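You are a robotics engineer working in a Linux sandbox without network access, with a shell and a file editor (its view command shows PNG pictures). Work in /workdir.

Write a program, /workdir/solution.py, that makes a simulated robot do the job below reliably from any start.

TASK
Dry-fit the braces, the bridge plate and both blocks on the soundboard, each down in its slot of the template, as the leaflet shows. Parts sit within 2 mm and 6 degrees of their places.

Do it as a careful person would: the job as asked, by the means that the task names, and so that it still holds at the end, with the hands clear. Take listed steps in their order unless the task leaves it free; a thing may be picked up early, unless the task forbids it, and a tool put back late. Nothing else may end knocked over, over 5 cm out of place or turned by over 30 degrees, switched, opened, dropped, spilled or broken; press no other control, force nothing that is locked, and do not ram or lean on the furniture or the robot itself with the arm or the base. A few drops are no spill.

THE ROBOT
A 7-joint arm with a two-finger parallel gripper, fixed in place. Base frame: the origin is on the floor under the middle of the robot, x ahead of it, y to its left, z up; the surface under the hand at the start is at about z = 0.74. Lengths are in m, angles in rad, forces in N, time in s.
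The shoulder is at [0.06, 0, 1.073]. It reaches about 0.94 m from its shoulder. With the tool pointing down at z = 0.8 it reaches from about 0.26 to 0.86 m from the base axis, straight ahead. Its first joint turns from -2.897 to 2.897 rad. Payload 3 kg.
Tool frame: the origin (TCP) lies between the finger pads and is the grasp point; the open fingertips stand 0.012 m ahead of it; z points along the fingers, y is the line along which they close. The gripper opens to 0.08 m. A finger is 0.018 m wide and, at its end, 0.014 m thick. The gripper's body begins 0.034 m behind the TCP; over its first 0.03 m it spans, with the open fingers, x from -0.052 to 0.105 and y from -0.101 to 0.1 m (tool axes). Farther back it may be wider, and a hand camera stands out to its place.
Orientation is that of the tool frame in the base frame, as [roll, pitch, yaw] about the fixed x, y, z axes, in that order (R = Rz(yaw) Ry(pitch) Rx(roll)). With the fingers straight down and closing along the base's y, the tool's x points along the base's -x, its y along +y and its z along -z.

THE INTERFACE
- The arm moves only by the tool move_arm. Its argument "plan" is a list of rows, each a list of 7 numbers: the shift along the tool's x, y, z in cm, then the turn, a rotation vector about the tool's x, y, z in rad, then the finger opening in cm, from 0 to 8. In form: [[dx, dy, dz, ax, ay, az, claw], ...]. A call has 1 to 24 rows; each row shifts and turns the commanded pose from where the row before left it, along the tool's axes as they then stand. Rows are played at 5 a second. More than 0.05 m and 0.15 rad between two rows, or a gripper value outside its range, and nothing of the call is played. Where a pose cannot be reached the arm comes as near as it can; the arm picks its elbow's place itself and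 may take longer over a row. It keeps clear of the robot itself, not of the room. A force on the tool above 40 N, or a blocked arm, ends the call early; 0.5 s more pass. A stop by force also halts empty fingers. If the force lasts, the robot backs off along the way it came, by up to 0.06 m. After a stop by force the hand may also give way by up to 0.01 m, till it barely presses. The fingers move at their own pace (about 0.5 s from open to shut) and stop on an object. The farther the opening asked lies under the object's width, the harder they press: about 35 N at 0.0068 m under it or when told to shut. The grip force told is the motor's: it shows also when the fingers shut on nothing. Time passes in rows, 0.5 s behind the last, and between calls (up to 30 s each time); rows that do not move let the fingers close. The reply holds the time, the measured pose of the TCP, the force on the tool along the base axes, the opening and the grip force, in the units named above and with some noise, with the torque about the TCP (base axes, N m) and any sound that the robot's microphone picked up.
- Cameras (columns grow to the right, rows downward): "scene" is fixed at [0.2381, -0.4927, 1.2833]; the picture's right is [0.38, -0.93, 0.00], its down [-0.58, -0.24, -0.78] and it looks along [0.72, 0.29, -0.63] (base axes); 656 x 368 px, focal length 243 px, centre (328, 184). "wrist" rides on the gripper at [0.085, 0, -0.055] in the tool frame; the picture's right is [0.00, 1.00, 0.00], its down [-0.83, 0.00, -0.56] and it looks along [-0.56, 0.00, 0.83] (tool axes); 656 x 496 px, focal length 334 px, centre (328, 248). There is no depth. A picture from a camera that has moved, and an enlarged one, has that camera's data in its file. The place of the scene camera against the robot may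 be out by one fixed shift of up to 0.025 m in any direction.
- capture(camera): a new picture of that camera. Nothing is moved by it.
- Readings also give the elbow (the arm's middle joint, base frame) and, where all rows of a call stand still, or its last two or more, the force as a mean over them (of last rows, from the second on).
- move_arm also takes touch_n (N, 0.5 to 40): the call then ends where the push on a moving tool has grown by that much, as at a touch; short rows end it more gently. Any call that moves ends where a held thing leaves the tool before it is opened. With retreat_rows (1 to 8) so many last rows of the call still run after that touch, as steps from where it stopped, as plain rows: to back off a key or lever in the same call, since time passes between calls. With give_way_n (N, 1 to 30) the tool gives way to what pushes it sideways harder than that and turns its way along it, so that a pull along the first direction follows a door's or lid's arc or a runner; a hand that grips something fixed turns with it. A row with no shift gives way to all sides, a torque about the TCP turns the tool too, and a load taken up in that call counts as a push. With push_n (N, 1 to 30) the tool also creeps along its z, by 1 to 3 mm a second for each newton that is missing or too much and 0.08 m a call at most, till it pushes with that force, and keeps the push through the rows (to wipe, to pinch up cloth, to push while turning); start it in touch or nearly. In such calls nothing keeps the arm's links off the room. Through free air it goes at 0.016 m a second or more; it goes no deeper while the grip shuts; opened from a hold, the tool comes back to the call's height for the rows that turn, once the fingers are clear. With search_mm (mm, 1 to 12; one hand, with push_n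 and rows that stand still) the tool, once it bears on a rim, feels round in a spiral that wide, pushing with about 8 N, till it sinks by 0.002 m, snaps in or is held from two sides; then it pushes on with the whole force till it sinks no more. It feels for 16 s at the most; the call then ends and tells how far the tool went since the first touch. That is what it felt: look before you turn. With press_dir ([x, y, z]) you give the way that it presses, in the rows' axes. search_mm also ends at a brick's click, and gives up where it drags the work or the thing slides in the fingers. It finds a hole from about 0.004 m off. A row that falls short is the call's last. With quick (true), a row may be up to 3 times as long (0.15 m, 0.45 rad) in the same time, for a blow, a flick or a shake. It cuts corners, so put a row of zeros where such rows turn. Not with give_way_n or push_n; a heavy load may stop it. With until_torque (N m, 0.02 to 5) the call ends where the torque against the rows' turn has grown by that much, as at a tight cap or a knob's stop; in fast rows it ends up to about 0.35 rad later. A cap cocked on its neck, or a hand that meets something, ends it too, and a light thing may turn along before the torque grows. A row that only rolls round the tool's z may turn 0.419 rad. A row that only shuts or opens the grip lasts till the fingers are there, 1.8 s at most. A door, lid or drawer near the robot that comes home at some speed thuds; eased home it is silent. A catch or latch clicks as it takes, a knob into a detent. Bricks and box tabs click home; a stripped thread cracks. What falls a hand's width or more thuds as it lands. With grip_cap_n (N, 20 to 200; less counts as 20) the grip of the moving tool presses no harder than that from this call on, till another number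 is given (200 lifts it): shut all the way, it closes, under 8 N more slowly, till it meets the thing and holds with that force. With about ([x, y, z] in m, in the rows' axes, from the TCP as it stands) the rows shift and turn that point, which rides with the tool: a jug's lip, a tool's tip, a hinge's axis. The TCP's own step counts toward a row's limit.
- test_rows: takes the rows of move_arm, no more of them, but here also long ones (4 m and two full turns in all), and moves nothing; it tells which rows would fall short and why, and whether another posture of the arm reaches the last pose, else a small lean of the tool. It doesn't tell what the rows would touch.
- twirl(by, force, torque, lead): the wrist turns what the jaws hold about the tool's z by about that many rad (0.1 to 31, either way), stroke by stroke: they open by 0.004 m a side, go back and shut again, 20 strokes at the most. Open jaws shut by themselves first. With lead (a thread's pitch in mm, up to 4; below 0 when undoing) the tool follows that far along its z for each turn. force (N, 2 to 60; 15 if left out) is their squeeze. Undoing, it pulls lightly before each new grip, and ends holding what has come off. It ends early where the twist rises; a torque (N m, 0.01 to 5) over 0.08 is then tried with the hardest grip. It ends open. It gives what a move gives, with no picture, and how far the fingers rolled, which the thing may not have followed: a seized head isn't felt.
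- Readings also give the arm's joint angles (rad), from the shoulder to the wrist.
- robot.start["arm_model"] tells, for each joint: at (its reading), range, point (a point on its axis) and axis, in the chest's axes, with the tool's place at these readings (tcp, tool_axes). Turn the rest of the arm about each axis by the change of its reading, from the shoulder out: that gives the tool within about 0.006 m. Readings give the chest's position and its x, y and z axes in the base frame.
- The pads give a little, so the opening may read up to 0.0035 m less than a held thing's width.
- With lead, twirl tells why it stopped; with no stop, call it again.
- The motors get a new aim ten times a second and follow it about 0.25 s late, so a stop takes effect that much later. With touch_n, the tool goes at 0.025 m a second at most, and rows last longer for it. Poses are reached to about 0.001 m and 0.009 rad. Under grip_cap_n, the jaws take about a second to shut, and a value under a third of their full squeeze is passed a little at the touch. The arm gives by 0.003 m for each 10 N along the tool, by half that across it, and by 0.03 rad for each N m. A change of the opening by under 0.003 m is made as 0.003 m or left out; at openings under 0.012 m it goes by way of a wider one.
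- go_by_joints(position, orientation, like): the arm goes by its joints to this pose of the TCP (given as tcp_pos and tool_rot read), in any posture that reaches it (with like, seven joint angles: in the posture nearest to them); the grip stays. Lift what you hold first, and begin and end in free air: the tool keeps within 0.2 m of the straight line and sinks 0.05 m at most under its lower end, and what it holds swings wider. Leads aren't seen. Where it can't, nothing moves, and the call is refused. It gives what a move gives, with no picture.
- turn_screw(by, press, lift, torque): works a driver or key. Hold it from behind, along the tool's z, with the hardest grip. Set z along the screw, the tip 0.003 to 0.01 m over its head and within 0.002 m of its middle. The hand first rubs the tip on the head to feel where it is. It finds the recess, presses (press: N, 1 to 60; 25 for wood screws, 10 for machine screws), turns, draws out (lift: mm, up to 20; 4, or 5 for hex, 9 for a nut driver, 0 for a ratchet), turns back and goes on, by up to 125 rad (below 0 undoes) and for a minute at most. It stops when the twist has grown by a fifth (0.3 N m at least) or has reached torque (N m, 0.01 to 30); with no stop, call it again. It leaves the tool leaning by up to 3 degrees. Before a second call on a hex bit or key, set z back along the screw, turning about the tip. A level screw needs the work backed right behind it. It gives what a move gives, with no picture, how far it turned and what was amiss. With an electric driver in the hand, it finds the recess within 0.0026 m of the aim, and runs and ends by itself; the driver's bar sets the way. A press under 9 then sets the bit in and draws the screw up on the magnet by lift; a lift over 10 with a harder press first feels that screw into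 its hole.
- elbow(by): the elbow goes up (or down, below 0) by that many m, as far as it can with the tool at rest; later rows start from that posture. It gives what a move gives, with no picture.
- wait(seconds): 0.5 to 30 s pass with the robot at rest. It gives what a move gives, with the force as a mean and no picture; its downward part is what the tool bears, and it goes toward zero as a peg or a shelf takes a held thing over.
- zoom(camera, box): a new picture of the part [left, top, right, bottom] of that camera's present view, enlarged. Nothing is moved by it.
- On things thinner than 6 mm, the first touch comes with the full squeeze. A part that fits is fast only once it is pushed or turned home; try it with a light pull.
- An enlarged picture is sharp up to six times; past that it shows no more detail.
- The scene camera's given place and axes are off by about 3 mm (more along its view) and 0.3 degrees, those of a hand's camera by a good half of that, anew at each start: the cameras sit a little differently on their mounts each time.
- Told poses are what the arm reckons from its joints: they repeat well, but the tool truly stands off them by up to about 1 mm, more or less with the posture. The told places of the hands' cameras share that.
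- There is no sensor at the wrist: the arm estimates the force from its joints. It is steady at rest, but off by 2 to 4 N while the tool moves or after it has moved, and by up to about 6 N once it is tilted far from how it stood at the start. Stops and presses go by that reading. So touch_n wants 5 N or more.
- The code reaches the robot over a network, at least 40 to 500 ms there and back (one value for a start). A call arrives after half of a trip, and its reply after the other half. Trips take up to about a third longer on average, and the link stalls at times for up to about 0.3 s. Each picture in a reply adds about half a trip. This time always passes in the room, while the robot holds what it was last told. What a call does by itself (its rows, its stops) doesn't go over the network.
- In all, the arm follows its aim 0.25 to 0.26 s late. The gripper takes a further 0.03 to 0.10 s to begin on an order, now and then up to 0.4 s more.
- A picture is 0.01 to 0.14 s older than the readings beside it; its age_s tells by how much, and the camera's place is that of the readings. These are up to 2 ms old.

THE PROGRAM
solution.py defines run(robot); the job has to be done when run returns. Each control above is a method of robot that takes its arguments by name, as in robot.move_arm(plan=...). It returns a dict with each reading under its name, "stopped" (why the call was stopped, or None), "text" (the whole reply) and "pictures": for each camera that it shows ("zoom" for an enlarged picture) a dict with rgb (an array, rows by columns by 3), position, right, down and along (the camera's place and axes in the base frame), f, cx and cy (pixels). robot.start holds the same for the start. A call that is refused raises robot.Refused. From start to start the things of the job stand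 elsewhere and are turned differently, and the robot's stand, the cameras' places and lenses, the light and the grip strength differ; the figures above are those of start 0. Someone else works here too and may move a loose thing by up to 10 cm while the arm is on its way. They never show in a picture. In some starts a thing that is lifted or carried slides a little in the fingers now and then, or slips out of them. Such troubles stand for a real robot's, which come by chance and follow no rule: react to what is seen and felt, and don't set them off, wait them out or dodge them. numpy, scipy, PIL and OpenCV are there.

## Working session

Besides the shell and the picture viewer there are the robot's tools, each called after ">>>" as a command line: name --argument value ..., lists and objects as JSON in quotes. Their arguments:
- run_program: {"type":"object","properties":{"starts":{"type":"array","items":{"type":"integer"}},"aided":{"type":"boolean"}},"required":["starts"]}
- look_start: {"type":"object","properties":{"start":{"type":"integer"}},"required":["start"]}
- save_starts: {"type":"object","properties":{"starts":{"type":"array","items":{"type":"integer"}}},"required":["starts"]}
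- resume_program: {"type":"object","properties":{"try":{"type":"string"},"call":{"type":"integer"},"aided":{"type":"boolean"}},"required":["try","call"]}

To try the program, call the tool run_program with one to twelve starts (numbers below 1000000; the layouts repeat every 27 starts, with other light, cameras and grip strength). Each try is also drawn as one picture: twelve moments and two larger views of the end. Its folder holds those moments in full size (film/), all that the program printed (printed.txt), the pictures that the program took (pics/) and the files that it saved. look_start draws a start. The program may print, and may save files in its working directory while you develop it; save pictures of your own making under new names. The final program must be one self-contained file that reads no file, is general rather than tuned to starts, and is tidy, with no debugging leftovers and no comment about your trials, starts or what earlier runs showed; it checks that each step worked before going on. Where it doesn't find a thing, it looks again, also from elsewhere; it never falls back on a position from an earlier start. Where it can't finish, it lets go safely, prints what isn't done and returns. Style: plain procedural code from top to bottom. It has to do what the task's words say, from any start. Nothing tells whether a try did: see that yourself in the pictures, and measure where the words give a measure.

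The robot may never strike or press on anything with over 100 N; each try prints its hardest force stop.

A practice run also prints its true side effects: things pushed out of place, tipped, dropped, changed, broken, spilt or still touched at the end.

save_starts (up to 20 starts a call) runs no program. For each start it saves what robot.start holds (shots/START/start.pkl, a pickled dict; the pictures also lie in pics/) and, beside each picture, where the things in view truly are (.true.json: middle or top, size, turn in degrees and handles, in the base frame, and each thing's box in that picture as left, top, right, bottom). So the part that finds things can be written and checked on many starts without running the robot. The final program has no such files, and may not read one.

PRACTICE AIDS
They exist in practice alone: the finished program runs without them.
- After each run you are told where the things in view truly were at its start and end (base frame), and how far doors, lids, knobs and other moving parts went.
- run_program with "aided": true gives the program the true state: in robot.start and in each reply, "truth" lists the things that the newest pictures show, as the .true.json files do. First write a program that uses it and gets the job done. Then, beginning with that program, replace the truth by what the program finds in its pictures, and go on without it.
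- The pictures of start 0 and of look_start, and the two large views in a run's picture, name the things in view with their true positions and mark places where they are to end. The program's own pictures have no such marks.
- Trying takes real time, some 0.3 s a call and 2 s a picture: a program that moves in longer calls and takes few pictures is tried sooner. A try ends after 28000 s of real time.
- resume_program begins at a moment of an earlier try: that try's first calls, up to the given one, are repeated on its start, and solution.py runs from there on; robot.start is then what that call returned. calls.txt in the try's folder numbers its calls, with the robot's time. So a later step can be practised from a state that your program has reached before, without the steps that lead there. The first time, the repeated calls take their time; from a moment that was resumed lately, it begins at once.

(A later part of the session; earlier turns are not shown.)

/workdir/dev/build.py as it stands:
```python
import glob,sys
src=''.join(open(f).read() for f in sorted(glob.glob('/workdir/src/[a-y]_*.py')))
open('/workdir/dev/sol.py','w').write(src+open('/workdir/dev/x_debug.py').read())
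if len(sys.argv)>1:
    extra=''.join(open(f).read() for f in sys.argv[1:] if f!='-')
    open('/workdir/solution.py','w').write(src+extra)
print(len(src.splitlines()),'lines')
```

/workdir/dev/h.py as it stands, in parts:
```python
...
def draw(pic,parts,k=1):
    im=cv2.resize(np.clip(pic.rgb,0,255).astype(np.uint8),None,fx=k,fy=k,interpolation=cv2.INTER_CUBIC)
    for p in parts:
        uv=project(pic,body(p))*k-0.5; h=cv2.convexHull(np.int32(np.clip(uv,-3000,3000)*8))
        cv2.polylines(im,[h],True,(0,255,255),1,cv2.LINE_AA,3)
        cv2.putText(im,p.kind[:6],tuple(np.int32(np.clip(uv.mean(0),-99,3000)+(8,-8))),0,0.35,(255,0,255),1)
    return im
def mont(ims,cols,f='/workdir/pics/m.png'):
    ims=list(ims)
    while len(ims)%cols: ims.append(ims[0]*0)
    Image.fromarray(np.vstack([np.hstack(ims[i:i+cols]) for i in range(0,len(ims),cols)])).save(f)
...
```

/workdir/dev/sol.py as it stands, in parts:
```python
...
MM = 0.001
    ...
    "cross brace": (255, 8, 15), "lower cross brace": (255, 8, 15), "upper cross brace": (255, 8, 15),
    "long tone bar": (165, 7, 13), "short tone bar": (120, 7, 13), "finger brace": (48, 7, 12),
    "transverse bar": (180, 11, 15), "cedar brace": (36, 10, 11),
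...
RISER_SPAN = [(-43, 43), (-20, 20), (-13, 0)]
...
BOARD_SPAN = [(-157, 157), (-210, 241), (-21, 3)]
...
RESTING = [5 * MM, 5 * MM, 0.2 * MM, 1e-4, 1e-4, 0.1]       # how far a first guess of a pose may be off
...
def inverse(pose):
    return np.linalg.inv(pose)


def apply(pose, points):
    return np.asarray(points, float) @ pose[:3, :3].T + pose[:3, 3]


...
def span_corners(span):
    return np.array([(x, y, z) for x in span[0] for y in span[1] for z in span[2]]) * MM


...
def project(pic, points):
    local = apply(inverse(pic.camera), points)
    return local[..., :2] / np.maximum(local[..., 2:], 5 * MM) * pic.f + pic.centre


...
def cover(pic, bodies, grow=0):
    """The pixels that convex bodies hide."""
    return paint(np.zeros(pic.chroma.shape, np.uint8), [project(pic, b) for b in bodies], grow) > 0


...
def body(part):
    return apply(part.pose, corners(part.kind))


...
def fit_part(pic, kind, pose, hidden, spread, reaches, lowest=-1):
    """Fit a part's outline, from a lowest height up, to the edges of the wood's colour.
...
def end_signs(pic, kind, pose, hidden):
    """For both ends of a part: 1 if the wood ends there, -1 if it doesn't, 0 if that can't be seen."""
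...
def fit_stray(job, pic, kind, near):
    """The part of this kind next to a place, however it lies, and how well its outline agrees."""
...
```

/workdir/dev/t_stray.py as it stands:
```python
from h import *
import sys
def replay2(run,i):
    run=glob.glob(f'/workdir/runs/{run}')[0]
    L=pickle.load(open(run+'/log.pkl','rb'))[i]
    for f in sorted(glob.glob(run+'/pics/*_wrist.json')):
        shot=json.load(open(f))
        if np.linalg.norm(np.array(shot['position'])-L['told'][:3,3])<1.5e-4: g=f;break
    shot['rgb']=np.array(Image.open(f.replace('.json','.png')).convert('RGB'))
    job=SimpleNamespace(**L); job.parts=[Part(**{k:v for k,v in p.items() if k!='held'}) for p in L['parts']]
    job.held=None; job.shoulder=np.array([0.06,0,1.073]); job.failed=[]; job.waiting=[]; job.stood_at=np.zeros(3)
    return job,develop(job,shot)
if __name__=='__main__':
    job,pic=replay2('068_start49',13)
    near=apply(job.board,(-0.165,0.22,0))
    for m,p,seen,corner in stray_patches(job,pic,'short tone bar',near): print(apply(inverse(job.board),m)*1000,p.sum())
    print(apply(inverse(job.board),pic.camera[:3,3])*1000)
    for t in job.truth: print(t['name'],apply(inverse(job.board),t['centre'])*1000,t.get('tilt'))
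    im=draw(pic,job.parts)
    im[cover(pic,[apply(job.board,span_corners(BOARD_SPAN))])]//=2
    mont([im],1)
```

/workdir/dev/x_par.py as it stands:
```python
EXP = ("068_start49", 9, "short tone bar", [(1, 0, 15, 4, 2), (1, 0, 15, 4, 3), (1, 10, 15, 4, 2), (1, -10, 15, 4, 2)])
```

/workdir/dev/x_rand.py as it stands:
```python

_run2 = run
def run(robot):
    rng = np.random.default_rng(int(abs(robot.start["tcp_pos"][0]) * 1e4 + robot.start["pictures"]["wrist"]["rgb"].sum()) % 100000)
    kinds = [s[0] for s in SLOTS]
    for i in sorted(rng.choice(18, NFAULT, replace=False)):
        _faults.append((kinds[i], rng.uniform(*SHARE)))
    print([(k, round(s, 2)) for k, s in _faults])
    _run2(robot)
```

```bash
cd /workdir/dev; cat > t_stray2.py <<'EOF'
from t_stray import *
ims=[]
for i in (57,59):
    job,pic=replay2('064_start50',i)
    print(i); p,a=fit_stray(job,pic,'finger brace',apply(job.board,(0.023,-0.234,0))); print(p.kind,p.stray,a)
    ims.append(draw(pic,job.parts+[p]))
    for t in job.truth: 
        if 'finger' in t['name']: print(t['name'],apply(inverse(job.board),t['centre'])*1000,t.get('tilt'),t['yaw'])
mont(ims,2)
EOF
python3 t_stray2.py | cut -c1-130;  grep -v "^    #" ../runs/064_start50/log.txt | sed -n 380,470p | cut -c1-150 | grep -v "  pic"
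```

```text
57
  stray finger brace on its side 0 [23.1 -234.5 -21.0 | -0.0 0.0 -180.0] 1.00 0.44
  stray finger brace on its side 0 [21.0 -233.8 -19.0 | -2.0 0.3 179.7] 1.00 0.38
  stray finger brace on its side 0 [17.0 -238.0 -21.0 | 0.0 -0.0 -0.9] 1.00 0.38
  stray finger brace on its side 0 [9.3 -235.9 -15.6 | 0.3 -2.3 -1.3] 1.00 0.39
  stray finger brace 0 [24.6 -237.6 -21.0 | -0.0 -0.0 179.9] 1.00 0.45
  stray finger brace 0 [22.1 -236.6 -17.3 | -2.2 -3.2 179.3] 1.00 0.47
finger brace True 0.4470588235294118
finger brace [-233.7 -204.2  -17.3] 90 47.0
finger brace [109.   60.8   6.7] 0 -45.0
finger brace [80.9 31.9  6.7] 0 135.0
finger brace [51.8  5.   6.7] 0 -45.0
finger brace [  25.2 -232.9  -14.3] 0 -16.0
finger brace [   9.2 -237.9  -14.3] 0 -12.0
59
  stray finger brace on its side 0 [22.2 -234.1 -21.0 | -0.0 0.0 179.6] 1.00 0.38
  stray finger brace on its side 0 [13.6 -232.5 -6.7 | -5.2 -2.1 173.0] 1.00 0.34
  stray finger brace on its side 0 [23.3 -234.3 -21.0 | -0.0 0.0 -180.0] 1.00 0.44
  stray finger brace on its side 0 [22.8 -234.0 -20.4 | -0.8 -0.0 179.8] 1.00 0.45
  stray finger brace 0 [18.9 -236.0 -21.0 | 0.0 0.0 -179.5] 1.00 0.40
  stray finger brace 0 [8.1 -236.9 -20.3 | 1.2 -3.4 173.2] 1.00 0.39
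finger brace on its side True 0.43820224719101125
finger brace [-233.7 -204.2  -17.3] 90 47.0
finger brace [109.   60.8   6.7] 0 -45.0
finger brace [80.9 31.9  6.7] 0 135.0
finger brace [51.8  5.   6.7] 0 -45.0
finger brace [  25.2 -232.9  -14.3] 0 -16.0
finger brace [   9.2 -237.9  -14.3] 0 -12.0
  stray finger brace on its side 0 [-263.6 -179.2 -21.0 | -0.0 -0.0 50.9] 1.00 1.00
  stray finger brace on its side 0 [-263.6 -179.2 -20.3 | -0.0 0.1 50.9] 1.00 1.00
  stray finger brace 0 [-265.5 -177.7 -21.0 | 0.0 0.0 50.8] 1.00 0.61
  stray finger brace 0 [-265.7 -177.5 -18.8 | 0.5 0.3 50.8] 1.00 0.60
TRUTH finger T(fing [-1 -1] z-21/-21 t90) [('neck block', 0)]
found finger brace on its side [-263.6 -179.2 -21.0 | -0.0 -0.0 50.9] False
  stray finger brace on its side 0 [-268.5 -173.8 -21.0 | -0.0 -0.0 51.3] 1.00 1.00
  stray finger brace on its side 0 [-268.5 -173.8 -19.9 | -0.0 -0.1 51.2] 1.00 1.00
  stray finger brace 0 [-270.4 -172.2 -21.0 | 0.0 0.0 51.2] 1.00 0.61
  stray finger brace 0 [-270.6 -172.1 -18.6 | 0.6 0.3 51.2] 1.00 0.59
TRUTH finger T(fing [0 0] z-21/-21 t90) [('neck block', 0)]
found finger brace on its side [-268.5 -173.8 -21.0 | -0.0 -0.0 51.3] False
no plan
  stray finger brace on its side 0 [-274.0 -167.7 -21.0 | -0.0 -0.0 51.2] 1.00 1.00
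  stray finger brace on its side 0 [-274.0 -167.7 -19.9 | -0.1 0.1 51.1] 1.00 1.00
  stray finger brace 0 [-276.0 -166.2 -21.0 | 0.0 0.0 51.1] 1.00 0.63
  stray finger brace 0 [-275.9 -166.2 -18.8 | 0.6 0.3 51.1] 1.00 0.60
TRUTH finger T(fing [-1  0] z-21/-21 t90) [('neck block', 0)]
found finger brace on its side [-274.0 -167.7 -21.0 | -0.0 -0.0 51.2] False
  stray finger brace on its side 0 [-287.4 -156.5 -21.0 | -0.0 -0.0 51.4] 1.00 1.00
  stray finger brace on its side 0 [-287.4 -156.4 -20.1 | 0.0 0.0 51.4] 1.00 1.00
  stray finger brace 0 [-289.4 -154.9 -21.0 | 0.0 0.0 51.4] 1.00 0.61
  stray finger brace 0 [-289.5 -154.8 -18.8 | 0.5 0.3 51.4] 1.00 0.59
TRUTH finger T(fing [-1  0] z-21/-21 t90) [('neck block', 0)]
found finger brace on its side [-287.4 -156.5 -21.0 | -0.0 -0.0 51.4] False
  stray finger brace on its side 0 [-283.6 -160.2 -21.0 | -0.0 -0.0 54.3] 1.00 1.00
  stray finger brace on its side 0 [-283.6 -160.2 -20.0 | 0.0 -0.0 54.3] 1.00 1.00
  stray finger brace 0 [-285.7 -158.8 -21.0 | 0.0 0.0 54.3] 1.00 0.61
  stray finger brace 0 [-285.8 -158.7 -18.6 | 0.5 0.3 54.3] 1.00 0.60
TRUTH finger T(fing [-1 -1] z-21/-21 t90) [('neck block', 0)]
found finger brace on its side [-283.6 -160.2 -21.0 | -0.0 -0.0 54.3] False
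  stray finger brace on its side 0 [-279.6 -163.1 -21.0 | 0.0 -0.0 54.4] 1.00 1.00
  stray finger brace on its side 0 [-279.6 -163.0 -20.6 | 0.2 -0.1 54.4] 1.00 1.00
  stray finger brace 0 [-281.5 -161.6 -21.0 | 0.0 0.0 54.4] 1.00 0.61
  stray finger brace 0 [-281.7 -161.5 -18.6 | 0.4 0.3 54.4] 1.00 0.59
TRUTH finger T(fing [-1 -1] z-21/-21 t90) [('neck block', 0)]
found finger brace on its side [-279.6 -163.1 -21.0 | 0.0 -0.0 54.4] False
  stray finger brace on its side 0 [-274.8 -166.5 -21.0 | -0.0 0.0 58.4] 1.00 1.00
  stray finger brace on its side 0 [-274.8 -166.5 -20.3 | 0.1 0.1 58.4] 1.00 1.00
  stray finger brace 0 [-276.9 -165.2 -21.0 | 0.0 0.0 58.3] 1.00 0.61
  stray finger brace 0 [-277.0 -165.1 -18.9 | 0.5 0.3 58.3] 1.00 0.59
TRUTH finger T(fing [0 0] z-21/-21 t90) [('neck block', 0)]
found finger brace on its side [-274.8 -166.5 -21.0 | -0.0 0.0 58.4] False
  stray finger brace on its side 0 [-289.6 -157.4 -21.0 | -0.0 -0.0 58.9] 1.00 1.00
  stray finger brace on its side 0 [-289.6 -157.4 -20.0 | 0.0 -0.2 58.9] 1.00 1.00
  stray finger brace 0 [-291.7 -156.0 -21.0 | 0.0 0.0 59.0] 1.00 0.61
  stray finger brace 0 [-291.8 -156.0 -18.8 | 0.4 0.3 58.9] 1.00 0.60
TRUTH finger T(fing [-1  0] z-21/-21 t90) [('neck block', 0)]
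found finger brace on its side [-289.6 -157.4 -21.0 | -0.0 -0.0 58.9] False
  stray finger brace on its side 0 [-289.1 -157.7 -21.0 | -0.0 -0.0 58.7] 1.00 1.00
  stray finger brace on its side 0 [-289.1 -157.7 -20.2 | 0.1 -0.0 58.7] 1.00 1.00
  stray finger brace 0 [-291.2 -156.4 -21.0 | 0.0 0.0 58.8] 1.00 0.60
  stray finger brace 0 [-291.4 -156.3 -18.7 | 0.5 0.3 58.7] 1.00 0.59
TRUTH finger T(fing [-1  0] z-21/-21 t90) [('neck block', 0)]
found finger brace on its side [-289.1 -157.7 -21.0 | -0.0 -0.0 58.7] False
  stray finger brace on its side 0 [-298.3 -151.5 -21.0 | -0.0 -0.0 58.5] 1.00 1.00
  stray finger brace on its side 0 [-298.3 -151.5 -20.0 | 0.0 0.3 58.5] 1.00 1.00
  stray finger brace 0 [-300.4 -150.2 -21.0 | 0.0 0.0 58.4] 1.00 0.61
  stray finger brace 0 [-300.5 -150.1 -18.6 | 0.6 0.3 58.4] 1.00 0.60
TRUTH finger T(fing [-1 -1] z-21/-21 t90) [('neck block', 0)]
found finger brace on its side [-298.3 -151.5 -21.0 | -0.0 -0.0 58.5] False
```

View /workdir/pics/m.png

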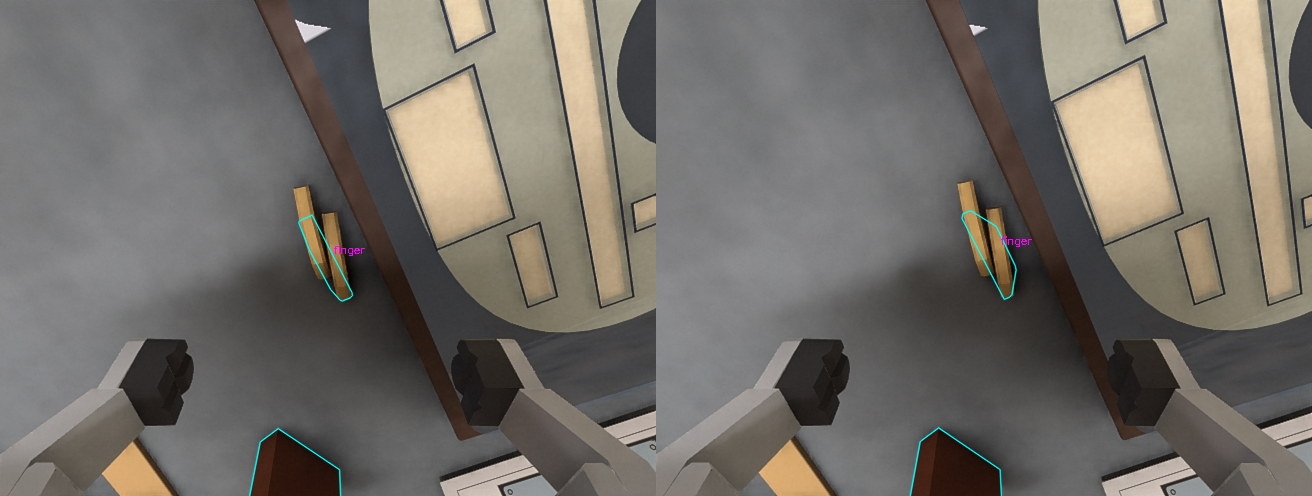

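```bash
cd /workdir && cp -r src src_v7 && echo 'NFAULT, SHARE = 4, (0.15, 0.7)' > dev/x_par.py; python3 dev/build.py dev/x_debug.py dev/x_par.py dev/x_fault.py dev/x_rand.py
```

```text
1525 lines
```

>>> run_program --starts '[45,46,50,35,52,53,55,56]' --aided true

```text
start 45: the program ran to its end; ended at 977 s after 407 calls; force stops 0; side effects: none; picture: runs/070_start45/film.png
truly, at the start (base frame, m): lower cross brace middle [0.57, 0.201, 0.748], turned 2.0 degrees; upper cross brace middle [0.596, 0.246, 0.747], turned -6.0 degrees; transverse bar middle [0.689, 0.292, 0.747], turned 0.0 degrees; long tone bar middle [0.666, 0.33, 0.746], turned -8.0 degrees; short tone bar middle [0.662, 0.403, 0.746], turned -18.0 degrees; finger brace middle [0.489, -0.316, 0.746], turned -21.0 degrees; finger brace middle [0.652, -0.359, 0.746], turned 9.0 degrees; finger brace middle [0.517, -0.386, 0.746], turned 34.0 degrees; finger brace middle [0.631, -0.393, 0.746], turned 2.0 degrees; finger brace middle [0.457, -0.373, 0.746], turned 20.0 degrees; finger brace middle [0.677, -0.427, 0.746], turned -11.0 degrees; cedar brace middle [0.517, -0.502, 0.745], turned -7.0 degrees; cedar brace middle [0.728, -0.383, 0.745], turned 23.0 degrees; cedar brace middle [0.445, -0.472, 0.745], turned 12.0 degrees; cedar brace middle [0.574, -0.472, 0.745], turned -28.0 degrees; neck block middle [0.845, -0.36, 0.774], turned -102.0 degrees
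truly, at the end (base frame, m): lower cross brace middle [0.634, -0.055, 0.768], turned -45.0 degrees; upper cross brace middle [0.694, -0.055, 0.768], turned -135.0 degrees; transverse bar middle [0.665, -0.207, 0.768], turned 0.0 degrees; long tone bar middle [0.67, 0.041, 0.767], turned 13.0 degrees; short tone bar middle [0.641, 0.069, 0.767], turned 13.0 degrees; finger brace middle [0.557, -0.024, 0.767], turned 45.0 degrees; finger brace middle [0.614, -0.079, 0.767], turned 45.0 degrees; finger brace middle [0.773, -0.023, 0.767], turned -45.0 degrees; finger brace middle [0.744, -0.051, 0.767], turned -45.0 degrees; finger brace middle [0.716, -0.08, 0.767], turned -45.0 degrees; finger brace middle [0.586, -0.051, 0.767], turned -134.0 degrees; cedar brace middle [0.608, -0.238, 0.766], turned 0.0 degrees; cedar brace middle [0.722, -0.238, 0.766], turned 0.0 degrees; cedar brace middle [0.613, -0.176, 0.766], turned 90.0 degrees; cedar brace middle [0.717, -0.176, 0.766], turned -90.0 degrees; neck block middle [0.665, -0.257, 0.795], turned -90.0 degrees
[('long tone bar', 0.64), ('finger brace', 0.34), ('cedar brace', 0.18), ('neck block', 0.65)]
All parts sit in their slots.

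start 46: the program ran to its end; ended at 1532 s after 590 calls; force stops 0; side effects: none; picture: runs/070_start46/film.png
truly, at the start (base frame, m): lower cross brace middle [0.638, 0.196, 0.748], turned -3.0 degrees; upper cross brace middle [0.671, 0.243, 0.747], turned 0.0 degrees; transverse bar middle [0.642, 0.292, 0.747], turned -4.0 degrees; long tone bar middle [0.653, 0.339, 0.746], turned -1.0 degrees; short tone bar middle [0.747, 0.407, 0.746], turned 3.0 degrees; finger brace middle [0.45, -0.249, 0.746], turned 7.0 degrees; finger brace middle [0.74, -0.357, 0.746], turned 17.0 degrees; finger brace middle [0.565, -0.39, 0.746], turned -17.0 degrees; finger brace middle [0.67, -0.342, 0.746], turned 30.0 degrees; finger brace middle [0.533, -0.341, 0.746], turned 10.0 degrees; finger brace middle [0.583, -0.426, 0.746], turned 1.0 degrees; cedar brace middle [0.453, -0.442, 0.745], turned -18.0 degrees; cedar brace middle [0.713, -0.414, 0.745], turned 16.0 degrees; cedar brace middle [0.592, -0.456, 0.745], turned 0.0 degrees; cedar brace middle [0.608, -0.523, 0.745], turned -18.0 degrees; neck block middle [0.841, -0.34, 0.774], turned -102.0 degrees
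truly, at the end (base frame, m): lower cross brace middle [0.635, -0.055, 0.768], turned -45.0 degrees; upper cross brace middle [0.695, -0.055, 0.768], turned -135.0 degrees; transverse bar middle [0.665, -0.207, 0.768], turned 0.0 degrees; long tone bar middle [0.67, 0.041, 0.767], turned 13.0 degrees; short tone bar middle [0.642, 0.069, 0.767], turned 13.0 degrees; finger brace middle [0.613, -0.079, 0.767], turned 45.0 degrees; finger brace middle [0.773, -0.023, 0.767], turned -46.0 degrees; finger brace middle [0.558, -0.023, 0.767], turned 46.0 degrees; finger brace middle [0.744, -0.051, 0.767], turned -45.0 degrees; finger brace middle [0.716, -0.079, 0.767], turned -45.0 degrees; finger brace middle [0.585, -0.051, 0.767], turned 45.0 degrees; cedar brace middle [0.614, -0.176, 0.766], turned -90.0 degrees; cedar brace middle [0.722, -0.238, 0.766], turned 0.0 degrees; cedar brace middle [0.718, -0.176, 0.766], turned -90.0 degrees; cedar brace middle [0.609, -0.238, 0.766], turned -180.0 degrees; neck block middle [0.665, -0.257, 0.795], turned -90.0 degrees
[('finger brace', 0.27), ('finger brace', 0.16), ('transverse bar', 0.4), ('cedar brace', 0.63)]
All parts sit in their slots.

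start 50: the program ran to its end; ended at 1482 s after 573 calls; force stops 0; side effects: none; picture: runs/070_start50/film.png
truly, at the start (base frame, m): lower cross brace middle [0.725, 0.187, 0.748], turned -2.0 degrees; upper cross brace middle [0.629, 0.243, 0.747], turned 2.0 degrees; transverse bar middle [0.712, 0.288, 0.747], turned 0.0 degrees; long tone bar middle [0.742, 0.322, 0.746], turned 5.0 degrees; short tone bar middle [0.682, 0.415, 0.746], turned -14.0 degrees; finger brace middle [0.526, -0.357, 0.746], turned 8.0 degrees; finger brace middle [0.598, -0.338, 0.746], turned -24.0 degrees; finger brace middle [0.507, -0.32, 0.746], turned -8.0 degrees; finger brace middle [0.708, -0.395, 0.746], turned 7.0 degrees; finger brace middle [0.665, -0.456, 0.746], turned -9.0 degrees; finger brace middle [0.611, -0.394, 0.746], turned -6.0 degrees; cedar brace middle [0.47, -0.414, 0.745], turned -22.0 degrees; cedar brace middle [0.579, -0.462, 0.745], turned -21.0 degrees; cedar brace middle [0.481, -0.473, 0.745], turned -33.0 degrees; cedar brace middle [0.616, -0.538, 0.745], turned 20.0 degrees; neck block middle [0.73, -0.343, 0.774], turned -98.0 degrees
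truly, at the end (base frame, m): lower cross brace middle [0.635, -0.055, 0.768], turned -45.0 degrees; upper cross brace middle [0.695, -0.055, 0.768], turned -135.0 degrees; transverse bar middle [0.665, -0.207, 0.768], turned 0.0 degrees; long tone bar middle [0.67, 0.041, 0.767], turned 13.0 degrees; short tone bar middle [0.641, 0.069, 0.767], turned 13.0 degrees; finger brace middle [0.772, -0.023, 0.767], turned -45.0 degrees; finger brace middle [0.585, -0.052, 0.767], turned 46.0 degrees; finger brace middle [0.557, -0.023, 0.767], turned 46.0 degrees; finger brace middle [0.614, -0.08, 0.767], turned -135.0 degrees; finger brace middle [0.744, -0.051, 0.767], turned 135.0 degrees; finger brace middle [0.717, -0.08, 0.767], turned -45.0 degrees; cedar brace middle [0.608, -0.238, 0.766], turned 0.0 degrees; cedar brace middle [0.722, -0.238, 0.766], turned 0.0 degrees; cedar brace middle [0.613, -0.176, 0.766], turned -90.0 degrees; cedar brace middle [0.717, -0.176, 0.766], turned 90.0 degrees; neck block middle [0.665, -0.257, 0.795], turned -90.0 degrees
[('lower cross brace', 0.62), ('long tone bar', 0.68), ('finger brace', 0.39), ('finger brace', 0.49)]
All parts sit in their slots.

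start 35: the program ran to its end; ended at 184 s after 80 calls; force stops 0; side effects: none; picture: runs/070_start35/film.png
truly, at the start (base frame, m): lower cross brace middle [0.688, 0.192, 0.748], turned -6.0 degrees; upper cross brace middle [0.707, 0.244, 0.747], turned -5.0 degrees; transverse bar middle [0.555, 0.293, 0.747], turned 0.0 degrees; long tone bar middle [0.717, 0.334, 0.746], turned -8.0 degrees; short tone bar middle [0.742, 0.292, 0.746], turned 6.0 degrees; finger brace middle [0.496, -0.36, 0.746], turned -22.0 degrees; finger brace middle [0.615, -0.341, 0.746], turned 11.0 degrees; finger brace middle [0.54, -0.398, 0.746], turned -11.0 degrees; finger brace middle [0.712, -0.337, 0.746], turned 0.0 degrees; finger brace middle [0.484, -0.322, 0.746], turned -1.0 degrees; finger brace middle [0.627, -0.388, 0.746], turned 9.0 degrees; cedar brace middle [0.593, -0.475, 0.745], turned -10.0 degrees; cedar brace middle [0.654, -0.483, 0.745], turned 2.0 degrees; cedar brace middle [0.584, -0.536, 0.745], turned -28.0 degrees; cedar brace middle [0.638, -0.534, 0.745], turned -14.0 degrees; neck block middle [0.814, -0.332, 0.774], turned -79.0 degrees
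truly, at the end (base frame, m): lower cross brace middle [0.688, 0.192, 0.748], turned -6.0 degrees; upper cross brace middle [0.707, 0.244, 0.747], turned -5.0 degrees; transverse bar middle [0.555, 0.293, 0.747], turned 0.0 degrees; long tone bar middle [0.717, 0.334, 0.746], turned -8.0 degrees; short tone bar middle [0.742, 0.292, 0.746], turned 6.0 degrees; finger brace middle [0.496, -0.36, 0.746], turned -22.0 degrees; finger brace middle [0.615, -0.341, 0.746], turned 11.0 degrees; finger brace middle [0.54, -0.398, 0.746], turned -11.0 degrees; finger brace middle [0.712, -0.337, 0.746], turned 0.0 degrees; finger brace middle [0.484, -0.322, 0.746], turned -1.0 degrees; finger brace middle [0.627, -0.388, 0.746], turned 9.0 degrees; cedar brace middle [0.593, -0.475, 0.745], turned -10.0 degrees; cedar brace middle [0.654, -0.483, 0.745], turned 2.0 degrees; cedar brace middle [0.584, -0.536, 0.745], turned -28.0 degrees; cedar brace middle [0.638, -0.534, 0.745], turned -14.0 degrees; neck block middle [0.814, -0.332, 0.774], turned -79.0 degrees
[('bridge plate', 0.29), ('finger brace', 0.46), ('finger brace', 0.5), ('cedar brace', 0.54)]
Not fitted: bridge plate, lower cross brace, upper cross brace, long tone bar, short tone bar, finger brace, finger brace, finger brace, finger brace, finger brace, finger brace, transverse bar, cedar brace, cedar brace, cedar brace, cedar brace, neck block, tail block

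start 52: the program ran to its end; ended at 1447 s after 579 calls; force stops 0; side effects: none; picture: runs/070_start52/film.png
truly, at the start (base frame, m): lower cross brace middle [0.651, 0.187, 0.748], turned 1.0 degrees; upper cross brace middle [0.672, 0.253, 0.747], turned 0.0 degrees; transverse bar middle [0.666, 0.3, 0.747], turned -3.0 degrees; long tone bar middle [0.697, 0.341, 0.746], turned -4.0 degrees; short tone bar middle [0.714, 0.415, 0.746], turned 23.0 degrees; finger brace middle [0.526, -0.344, 0.746], turned 4.0 degrees; finger brace middle [0.614, -0.352, 0.746], turned -7.0 degrees; finger brace middle [0.457, -0.283, 0.746], turned 7.0 degrees; finger brace middle [0.747, -0.416, 0.746], turned -29.0 degrees; finger brace middle [0.444, -0.352, 0.746], turned -3.0 degrees; finger brace middle [0.561, -0.41, 0.746], turned -24.0 degrees; cedar brace middle [0.585, -0.472, 0.745], turned 0.0 degrees; cedar brace middle [0.649, -0.452, 0.745], turned -2.0 degrees; cedar brace middle [0.465, -0.418, 0.745], turned 15.0 degrees; cedar brace middle [0.615, -0.526, 0.745], turned 16.0 degrees; neck block middle [0.746, -0.362, 0.774], turned -85.0 degrees
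truly, at the end (base frame, m): lower cross brace middle [0.635, -0.055, 0.768], turned -45.0 degrees; upper cross brace middle [0.694, -0.055, 0.768], turned -135.0 degrees; transverse bar middle [0.665, -0.207, 0.768], turned 0.0 degrees; long tone bar middle [0.67, 0.041, 0.767], turned 13.0 degrees; short tone bar middle [0.641, 0.069, 0.767], turned 13.0 degrees; finger brace middle [0.614, -0.079, 0.767], turned 46.0 degrees; finger brace middle [0.744, -0.051, 0.767], turned -45.0 degrees; finger brace middle [0.557, -0.023, 0.767], turned 46.0 degrees; finger brace middle [0.586, -0.051, 0.767], turned -135.0 degrees; finger brace middle [0.717, -0.08, 0.767], turned -45.0 degrees; finger brace middle [0.772, -0.023, 0.767], turned -45.0 degrees; cedar brace middle [0.722, -0.238, 0.766], turned 0.0 degrees; cedar brace middle [0.717, -0.176, 0.766], turned -90.0 degrees; cedar brace middle [0.608, -0.238, 0.766], turned 0.0 degrees; cedar brace middle [0.613, -0.176, 0.766], turned -90.0 degrees; neck block middle [0.665, -0.257, 0.795], turned -90.0 degrees
[('finger brace', 0.44), ('transverse bar', 0.48), ('cedar brace', 0.49), ('cedar brace', 0.44)]
All parts sit in their slots.

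start 53: the program ran to its end; ended at 1071 s after 443 calls; force stops 0; side effects: none; picture: runs/070_start53/film.png
truly, at the start (base frame, m): lower cross brace middle [0.602, 0.188, 0.748], turned 1.0 degrees; upper cross brace middle [0.681, 0.239, 0.747], turned -2.0 degrees; transverse bar middle [0.595, 0.284, 0.747], turned 0.0 degrees; long tone bar middle [0.7, 0.326, 0.746], turned 0.0 degrees; short tone bar middle [0.554, 0.357, 0.746], turned -2.0 degrees; finger brace middle [0.465, -0.334, 0.746], turned 8.0 degrees; finger brace middle [0.745, -0.357, 0.746], turned 34.0 degrees; finger brace middle [0.586, -0.399, 0.746], turned -1.0 degrees; finger brace middle [0.611, -0.37, 0.746], turned 4.0 degrees; finger brace middle [0.507, -0.395, 0.746], turned 16.0 degrees; finger brace middle [0.619, -0.441, 0.746], turned -20.0 degrees; cedar brace middle [0.487, -0.463, 0.745], turned 24.0 degrees; cedar brace middle [0.655, -0.479, 0.745], turned 13.0 degrees; cedar brace middle [0.526, -0.533, 0.745], turned -18.0 degrees; cedar brace middle [0.54, -0.472, 0.745], turned -29.0 degrees; neck block middle [0.822, -0.367, 0.774], turned -60.0 degrees
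truly, at the end (base frame, m): lower cross brace middle [0.635, -0.055, 0.768], turned -45.0 degrees; upper cross brace middle [0.695, -0.055, 0.768], turned -135.0 degrees; transverse bar middle [0.665, -0.207, 0.768], turned 0.0 degrees; long tone bar middle [0.67, 0.041, 0.767], turned 13.0 degrees; short tone bar middle [0.641, 0.069, 0.767], turned 13.0 degrees; finger brace middle [0.613, -0.08, 0.767], turned 45.0 degrees; finger brace middle [0.557, -0.023, 0.767], turned 45.0 degrees; finger brace middle [0.744, -0.051, 0.767], turned 135.0 degrees; finger brace middle [0.716, -0.079, 0.767], turned -45.0 degrees; finger brace middle [0.773, -0.023, 0.767], turned -45.0 degrees; finger brace middle [0.586, -0.051, 0.767], turned -134.0 degrees; cedar brace middle [0.608, -0.238, 0.766], turned 1.0 degrees; cedar brace middle [0.613, -0.176, 0.766], turned 90.0 degrees; cedar brace middle [0.717, -0.176, 0.766], turned -90.0 degrees; cedar brace middle [0.722, -0.238, 0.766], turned -1.0 degrees; neck block middle [0.665, -0.257, 0.795], turned -90.0 degrees
[('upper cross brace', 0.18), ('finger brace', 0.63), ('finger brace', 0.32), ('neck block', 0.21)]
All parts sit in their slots.

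start 55: the program ran to its end; ended at 1252 s after 508 calls; force stops 0; side effects: none; picture: runs/070_start55/film.png
truly, at the start (base frame, m): lower cross brace middle [0.714, 0.295, 0.748], turned 4.0 degrees; upper cross brace middle [0.743, 0.351, 0.747], turned 0.0 degrees; transverse bar middle [0.656, 0.399, 0.747], turned 0.0 degrees; long tone bar middle [0.678, 0.431, 0.746], turned 2.0 degrees; short tone bar middle [0.771, 0.495, 0.746], turned 32.0 degrees; finger brace middle [0.461, -0.182, 0.746], turned -29.0 degrees; finger brace middle [0.531, -0.242, 0.746], turned 20.0 degrees; finger brace middle [0.457, -0.241, 0.746], turned 0.0 degrees; finger brace middle [0.664, -0.251, 0.746], turned 17.0 degrees; finger brace middle [0.476, -0.331, 0.746], turned -19.0 degrees; finger brace middle [0.57, -0.283, 0.746], turned -20.0 degrees; cedar brace middle [0.57, -0.358, 0.745], turned 2.0 degrees; cedar brace middle [0.657, -0.362, 0.745], turned -1.0 degrees; cedar brace middle [0.515, -0.402, 0.745], turned 34.0 degrees; cedar brace middle [0.715, -0.304, 0.745], turned -16.0 degrees; neck block middle [0.753, -0.245, 0.774], turned -95.0 degrees
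truly, at the end (base frame, m): lower cross brace middle [0.635, 0.045, 0.768], turned -45.0 degrees; upper cross brace middle [0.694, 0.045, 0.768], turned -135.0 degrees; transverse bar middle [0.665, -0.107, 0.768], turned 0.0 degrees; long tone bar middle [0.67, 0.142, 0.767], turned 13.0 degrees; short tone bar middle [0.641, 0.169, 0.767], turned 13.0 degrees; finger brace middle [0.557, 0.077, 0.767], turned 45.0 degrees; finger brace middle [0.613, 0.02, 0.767], turned 45.0 degrees; finger brace middle [0.585, 0.049, 0.767], turned 45.0 degrees; finger brace middle [0.717, 0.021, 0.767], turned -45.0 degrees; finger brace middle [0.773, 0.078, 0.767], turned -45.0 degrees; finger brace middle [0.744, 0.049, 0.767], turned -45.0 degrees; cedar brace middle [0.608, -0.138, 0.766], turned 0.0 degrees; cedar brace middle [0.722, -0.137, 0.766], turned 0.0 degrees; cedar brace middle [0.613, -0.076, 0.766], turned 90.0 degrees; cedar brace middle [0.717, -0.076, 0.766], turned -90.0 degrees; neck block middle [0.665, -0.156, 0.795], turned 90.0 degrees
[('cedar brace', 0.68), ('cedar brace', 0.22), ('cedar brace', 0.24), ('neck block', 0.41)]
All parts sit in their slots.

start 56: the program ran to its end; ended at 3159 s after 1101 calls; force stops 0; side effects: none; picture: runs/070_start56/film.png
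truly, at the start (base frame, m): lower cross brace middle [0.684, 0.303, 0.748], turned 4.0 degrees; upper cross brace middle [0.737, 0.347, 0.747], turned 4.0 degrees; transverse bar middle [0.689, 0.386, 0.747], turned -3.0 degrees; long tone bar middle [0.814, 0.429, 0.746], turned 9.0 degrees; short tone bar middle [0.682, 0.508, 0.746], turned -18.0 degrees; finger brace middle [0.447, -0.199, 0.746], turned 8.0 degrees; finger brace middle [0.728, -0.251, 0.746], turned -20.0 degrees; finger brace middle [0.642, -0.236, 0.746], turned 13.0 degrees; finger brace middle [0.579, -0.281, 0.746], turned 17.0 degrees; finger brace middle [0.548, -0.316, 0.746], turned -14.0 degrees; finger brace middle [0.75, -0.353, 0.746], turned -3.0 degrees; cedar brace middle [0.459, -0.258, 0.745], turned 19.0 degrees; cedar brace middle [0.722, -0.321, 0.745], turned -21.0 degrees; cedar brace middle [0.47, -0.331, 0.745], turned -7.0 degrees; cedar brace middle [0.595, -0.367, 0.745], turned -33.0 degrees; neck block middle [0.801, -0.234, 0.774], turned -82.0 degrees
truly, at the end (base frame, m): lower cross brace middle [0.635, 0.045, 0.768], turned -45.0 degrees; upper cross brace middle [0.694, 0.045, 0.768], turned -135.0 degrees; transverse bar middle [0.665, -0.107, 0.768], turned 0.0 degrees; long tone bar middle [0.67, 0.141, 0.767], turned -167.0 degrees; short tone bar middle [0.641, 0.169, 0.767], turned 13.0 degrees; finger brace middle [0.614, 0.021, 0.767], turned 45.0 degrees; finger brace middle [0.557, 0.077, 0.767], turned 45.0 degrees; finger brace middle [0.586, 0.049, 0.767], turned -135.0 degrees; cedar brace middle [0.608, -0.138, 0.766], turned 0.0 degrees; cedar brace middle [0.613, -0.076, 0.766], turned -89.0 degrees; neck block middle [0.665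, -0.157, 0.795], turned -90.0 degrees; tail block middle [0.578, -0.387, 0.769], turned -180.0 degrees; bridge plate middle [0.665, 0.092, 0.762], turned -90.0 degrees; red patch lead middle [0.564, -0.545, 0.743]; plate rest middle [0.76, -0.404, 0.746], turned 7.0 degrees; yellow patch lead middle [0.564, -0.695, 0.743]
[('upper cross brace', 0.66), ('finger brace', 0.18), ('transverse bar', 0.17), ('tail block', 0.27)]
CRASH
```

```bash
cd /workdir; python3 dev/sf.py '070_*' | cut -c1-420; grep -v "^    #" runs/070_start35/log.txt | cut -c1-150 | head -70
```

```text
== 070_start35
   bridge plate' [65 calls] FAULT | f(35,-375,9°;c,-21,t0) | f(35,-375,9°;c,-21,t0) | f(35,-375,9°;c,-21,t0) | f(35,-375,9°;c,-21,t0) | f(35,-375,9°;c,-21,t0) | f(35,-375,9°;c,-21,t0) | f(35,-375,9°;c,-21,t0) | f(35,-375,9°;c,-21,t0) | f(35,-375,9°;c,-21,t0) 
== 070_start45
   long tone bar [46 calls] FAULT | fS(4,215,7°;l,3,t0) | f(-1,320,-1°;l,-21,t0) 
   finger brace' [44 calls] FAULT | fLS(-14,-134,165°;f,3,t90) | f(-263,-431,134°;f,-21,t0) 
   cedar brace', [30 calls] FAULT | f(-128,-368,133°;c,-21,t0) 
   neck block',  [30 calls] FAULT | f(-18,-398,143°;n,-21,t0) 
== 070_start46
   finger brace' [43 calls] FAULT | f(-41,-254,171°;f,-21,t0) | FAULT | f(-86,-283,162°;f,-21,t0) 
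   transverse ba [110 calls] FAULT | fS(-16,207,177°;t,3,t0) | f(-29,320,179°;t,-21,t0) | FSLIP | fLS(4,-116,178°;t,0,t67) | fLS(3,-118,179°;t,0,t73) | fLS(4,-118,179°;t,0,t72) | fS(1,-141,179°;t,3,t0) | f(-210,-240,135°;t,-21,t0) 
   cedar brace', [44 calls] FAULT | fL(20,-242,-107°;c,-21,t180) | f(-30,-280,135°;c,-21,t180) 
   cedar brace', [127 calls] f(-34,-276,135°;c,-21,t180) | f(-25,-283,135°;c,-21,t180) | f(-24,-284,135°;c,-21,t180) | f(-35,-276,135°;c,-21,t180) | FSLIP | fLS(-40,-155,-170°;c,3,t90) | f(-66,-274,45°;c,-21,t0) 
== 070_start50
   lower cross b [50 calls] FAULT | fS(18,136,158°;l,3,t0) | f(-179,398,45°;l,-21,t0) 
   long tone bar [99 calls] FAULT | fLS(32,215,10°;l,3,t90) | fL(-204,366,1°;l,-21,t90) | fL(-217,406,1°;l,-21,t90) | fL(-216,406,1°;l,-21,t90) | fL(-216,405,1°;l,-21,t90) | f(-216,412,1°;l,-21,t0) 
   finger brace' [104 calls] FAULT | fLS(-6,-109,-80°;f,3,t90) | fL(-271,-240,-45°;f,-21,t90) | fL(-269,-239,-45°;f,-21,t90) | f(-277,-367,135°;f,-21,t0) | FAULT | fS(13,-156,162°;f,3,t0) | f(-270,-241,135°;f,-21,t0) 
   finger brace' [35 calls] f(-238,-240,45°;f,-21,t0) 
== 070_start52
   finger brace' [46 calls] FAULT | fS(90,-172,141°;f,3,t0) | f(-149,-440,135°;f,-21,t0) 
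   finger brace' [28 calls] f(-234,-133,24°;f,-21,t0) 
   transverse ba [159 calls] FAULT | fLS(-4,146,14°;t,3,t90) | fLS(24,154,14°;t,3,t90) | fLS(42,159,14°;t,3,t90) | fLS(60,163,15°;t,3,t90) | fL(30,321,-0°;t,-21,t90) | fL(31,318,-0°;t,-21,t90) | fL(31,318,-0°;t,-21,t90) | fL(32,319,-1°;t,-21,t90) | fL(33,318,-2°;t,-21,t90) | fL(34,315,-2°;t,-21,t90) | fL(34,312,-2°;t,-21,t90) | f(34,319,0°;t,-21,t0) 
   cedar brace', [44 calls] FAULT | f(-4,-285,49°;c,-21,t0) | FAULT | f(-23,-260,142°;c,-21,t0) 
   cedar brace', [43 calls] FSLIP | fS(-64,-94,95°;c,3,t0) | f(-120,-280,90°;c,-21,t0) 
== 070_start53
   upper cross b [31 calls] FAULT | f(10,304,163°;u,-21,t0) 
   finger brace' [90 calls] FAULT | fS(47,-101,144°;f,3,t0) | FAULT | fLS(-41,-168,-44°;f,3,t90) | fLS(-97,-93,-50°;f,3,t90) | fLS(-77,-77,-50°;f,3,t90) | fL(-268,-319,-45°;f,-21,t90) | f(-258,-400,90°;f,-21,t0) 
   neck block',  [29 calls] FAULT | f(69,-270,19°;n,-21,t0) 
== 070_start55
   bridge plate' [52 calls] fS(-2,77,-0°;l,-21,t0) | fS(0,77,-0°;l,-21,t0) 
   cedar brace', [90 calls] FAULT | fLS(-9,-203,-112°;c,3,t90) | fL(-30,-280,-45°;c,-21,t90) | f(-188,-366,135°;c,-21,t0) | FAULT | f(4,-324,163°;c,-21,t0) | FAULT | f(-64,-316,20°;c,-21,t0) 
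   neck block',  [68 calls] FAULT | fL(-214,240,-108°;n,-21,t90) | fL(-269,320,-90°;n,-21,t90) | f(-210,400,46°;n,-21,t180) 
== 070_start56
   upper cross b [52 calls] FAULT | fL(-66,387,2°;u,-21,t90) | f(-66,395,2°;u,-21,t0) 
   finger brace' [69 calls] FAULT | fL(40,-272,-48°;f,-21,t90) | fL(40,-272,-48°;f,-21,t90) | f(-128,-448,133°;f,-21,t0) | f(-174,-298,166°;f,-21,t0) 
   transverse ba [33 calls] FAULT | f(23,328,179°;t,-21,t0) 
   neck block',  [28 calls] FSLIP | f(133,-241,8°;n,-21,t0) 
   tail block',  [684 calls] FSLIP | FAULT | fS(-86,-400,89°;t,-21,t90) | fS(-88,-398,89°;t,-21,t90) | fS(-87,-401,90°;t,-21,t90) | CRASH Tra 
  pic 0
  pic 1
  pic 2
  pic 3
  pic 4
slot ('bridge plate', 0, 77, 0)
plan bridge plate [-52.9 0.0 5.6 | 0.0 156.0 0.0] 34.92 False
  pic 5
FAULT bridge plate 0.29
TROUBLE 0.00
  pic 6
  pic 7
  stray bridge plate 0 [35.1 -375.0 -20.9 | -0.0 -0.0 9.0] 0.69 0.89
  stray bridge plate 0 [34.6 -374.8 -18.6 | -0.7 0.4 9.0] 0.68 0.89
TRUTH bridge T(ceda [-49 -16] z-21/-13 t0) [('neck block', 0)]
found bridge plate [35.1 -375.0 -20.9 | -0.0 -0.0 9.0] False
plan bridge plate [-9.7 0.0 12.8 | 0.0 172.0 0.0] 1.14 True
  pic 8
not confirmed
  pic 9
  pic 10
  stray bridge plate 0 [35.1 -375.1 -20.9 | -0.0 -0.0 9.1] 0.69 0.86
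  stray bridge plate 0 [34.5 -374.9 -18.5 | -0.7 0.3 9.0] 0.68 0.87
TRUTH bridge T(ceda [-49 -16] z-21/-13 t0) [('neck block', 0)]
found bridge plate [35.1 -375.1 -20.9 | -0.0 -0.0 9.1] False
plan bridge plate [-16.0 0.0 11.7 | 0.0 180.0 0.0] 2.59 True
  pic 11
not confirmed
  pic 12
  pic 13
  stray bridge plate 0 [35.0 -375.1 -20.9 | -0.0 -0.0 9.1] 0.68 0.88
  stray bridge plate 0 [34.5 -375.0 -18.5 | -0.6 0.2 9.1] 0.67 0.89
TRUTH bridge T(ceda [-49 -16] z-21/-13 t0) [('neck block', 0)]
found bridge plate [35.0 -375.1 -20.9 | -0.0 -0.0 9.1] False
plan bridge plate [-9.7 0.0 12.8 | 0.0 172.0 0.0] 5.14 True
  pic 14
not confirmed
  pic 15
  pic 16
  stray bridge plate 0 [34.9 -375.3 -20.9 | -0.0 -0.0 9.1] 0.68 0.91
  stray bridge plate 0 [34.3 -375.1 -18.2 | -0.8 0.4 9.0] 0.69 0.89
TRUTH bridge T(ceda [-48 -16] z-21/-13 t0) [('neck block', 0)]
found bridge plate [34.9 -375.3 -20.9 | -0.0 -0.0 9.1] False
plan bridge plate [-12.0 0.0 11.7 | 0.0 180.0 0.0] 6.56 True
  pic 17
not confirmed
  pic 18
  pic 19
  stray bridge plate 0 [35.2 -375.0 -20.9 | -0.0 -0.0 9.0] 0.68 0.89
  stray bridge plate 0 [34.6 -374.9 -18.4 | -0.7 0.4 9.0] 0.68 0.90
TRUTH bridge T(ceda [-49 -16] z-21/-13 t0) [('neck block', 0)]
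found bridge plate [35.2 -375.0 -20.9 | -0.0 -0.0 9.0] False
plan bridge plate [-9.7 0.0 12.8 | 0.0 172.0 0.0] 9.14 True
  pic 20
not confirmed
  pic 21
  pic 22
  stray bridge plate 0 [34.8 -375.4 -20.9 | -0.0 -0.0 9.0] 0.67 0.92
  stray bridge plate 0 [34.1 -375.2 -18.3 | -0.7 0.5 9.0] 0.68 0.89
TRUTH bridge T(ceda [-48 -16] z-21/-13 t0) [('neck block', 0)]
found bridge plate [34.8 -375.4 -20.9 | -0.0 -0.0 9.0] False
plan bridge plate [-12.0 0.0 11.7 | 0.0 180.0 0.0] 10.17 True
  pic 23
not confirmed
  pic 24
  pic 25
  stray bridge plate 0 [35.0 -375.3 -20.9 | -0.0 -0.0 9.1] 0.68 0.91
  stray bridge plate 0 [34.4 -375.2 -18.5 | -0.8 0.4 9.0] 0.67 0.90
TRUTH bridge T(ceda [-49 -16] z-21/-13 t0) [('neck block', 0)]
found bridge plate [35.0 -375.3 -20.9 | -0.0 -0.0 9.1] False
```

View /workdir/runs/070_start35/film.png

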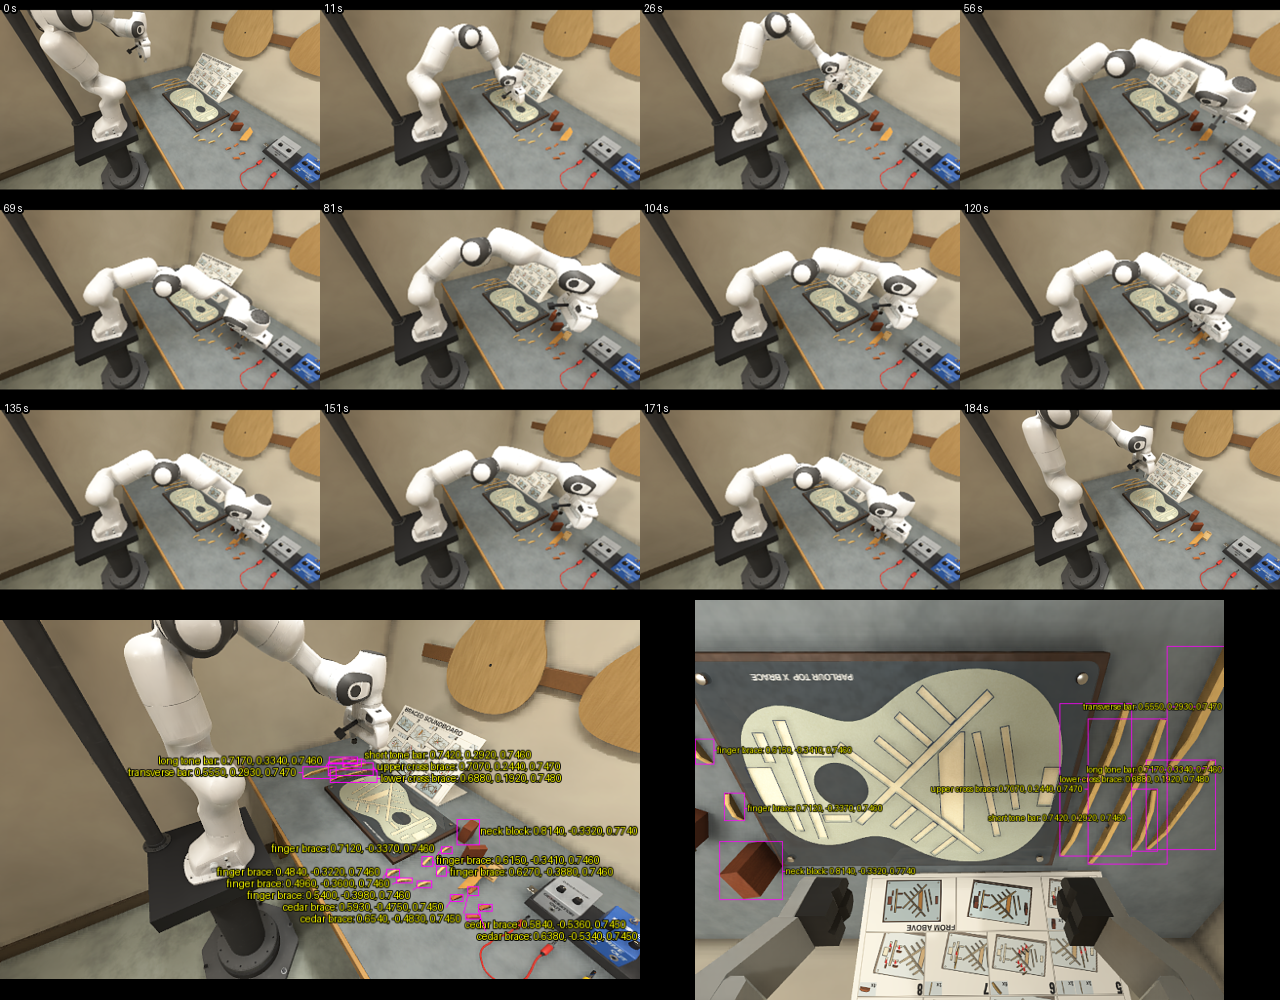

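```bash
cd /workdir/dev; cat > t_stray2.py <<'EOF'
from t_stray import *
ims=[]
for i in (7,8):
    job,pic=replay2('070_start35',i)
    ims.append(draw(pic,job.parts))
    cv2.polylines(ims[-1],[cv2.convexHull(np.int32(project(pic,apply(job.riser,span_corners(RISER_SPAN)))))],True,(255,0,0))
part=[p for p in job.parts if p.kind=='bridge plate'][0]
others = [body(p) for p in job.parts if p is not part]
hidden = cover(pic, [apply(job.board, span_corners(BOARD_SPAN))] + others, 2)
pose, share, agree = fit_part(pic, part.kind, part.pose, hidden, RESTING, [4 * MM, 2 * MM, 1.5 * MM])
print(share,agree,end_signs(pic, part.kind, pose, hidden))
mont(ims,2)
EOF
python3 t_stray2.py | cut -c1-130
```

```text
0.8648648648648649 0.6875 [1 1]
```

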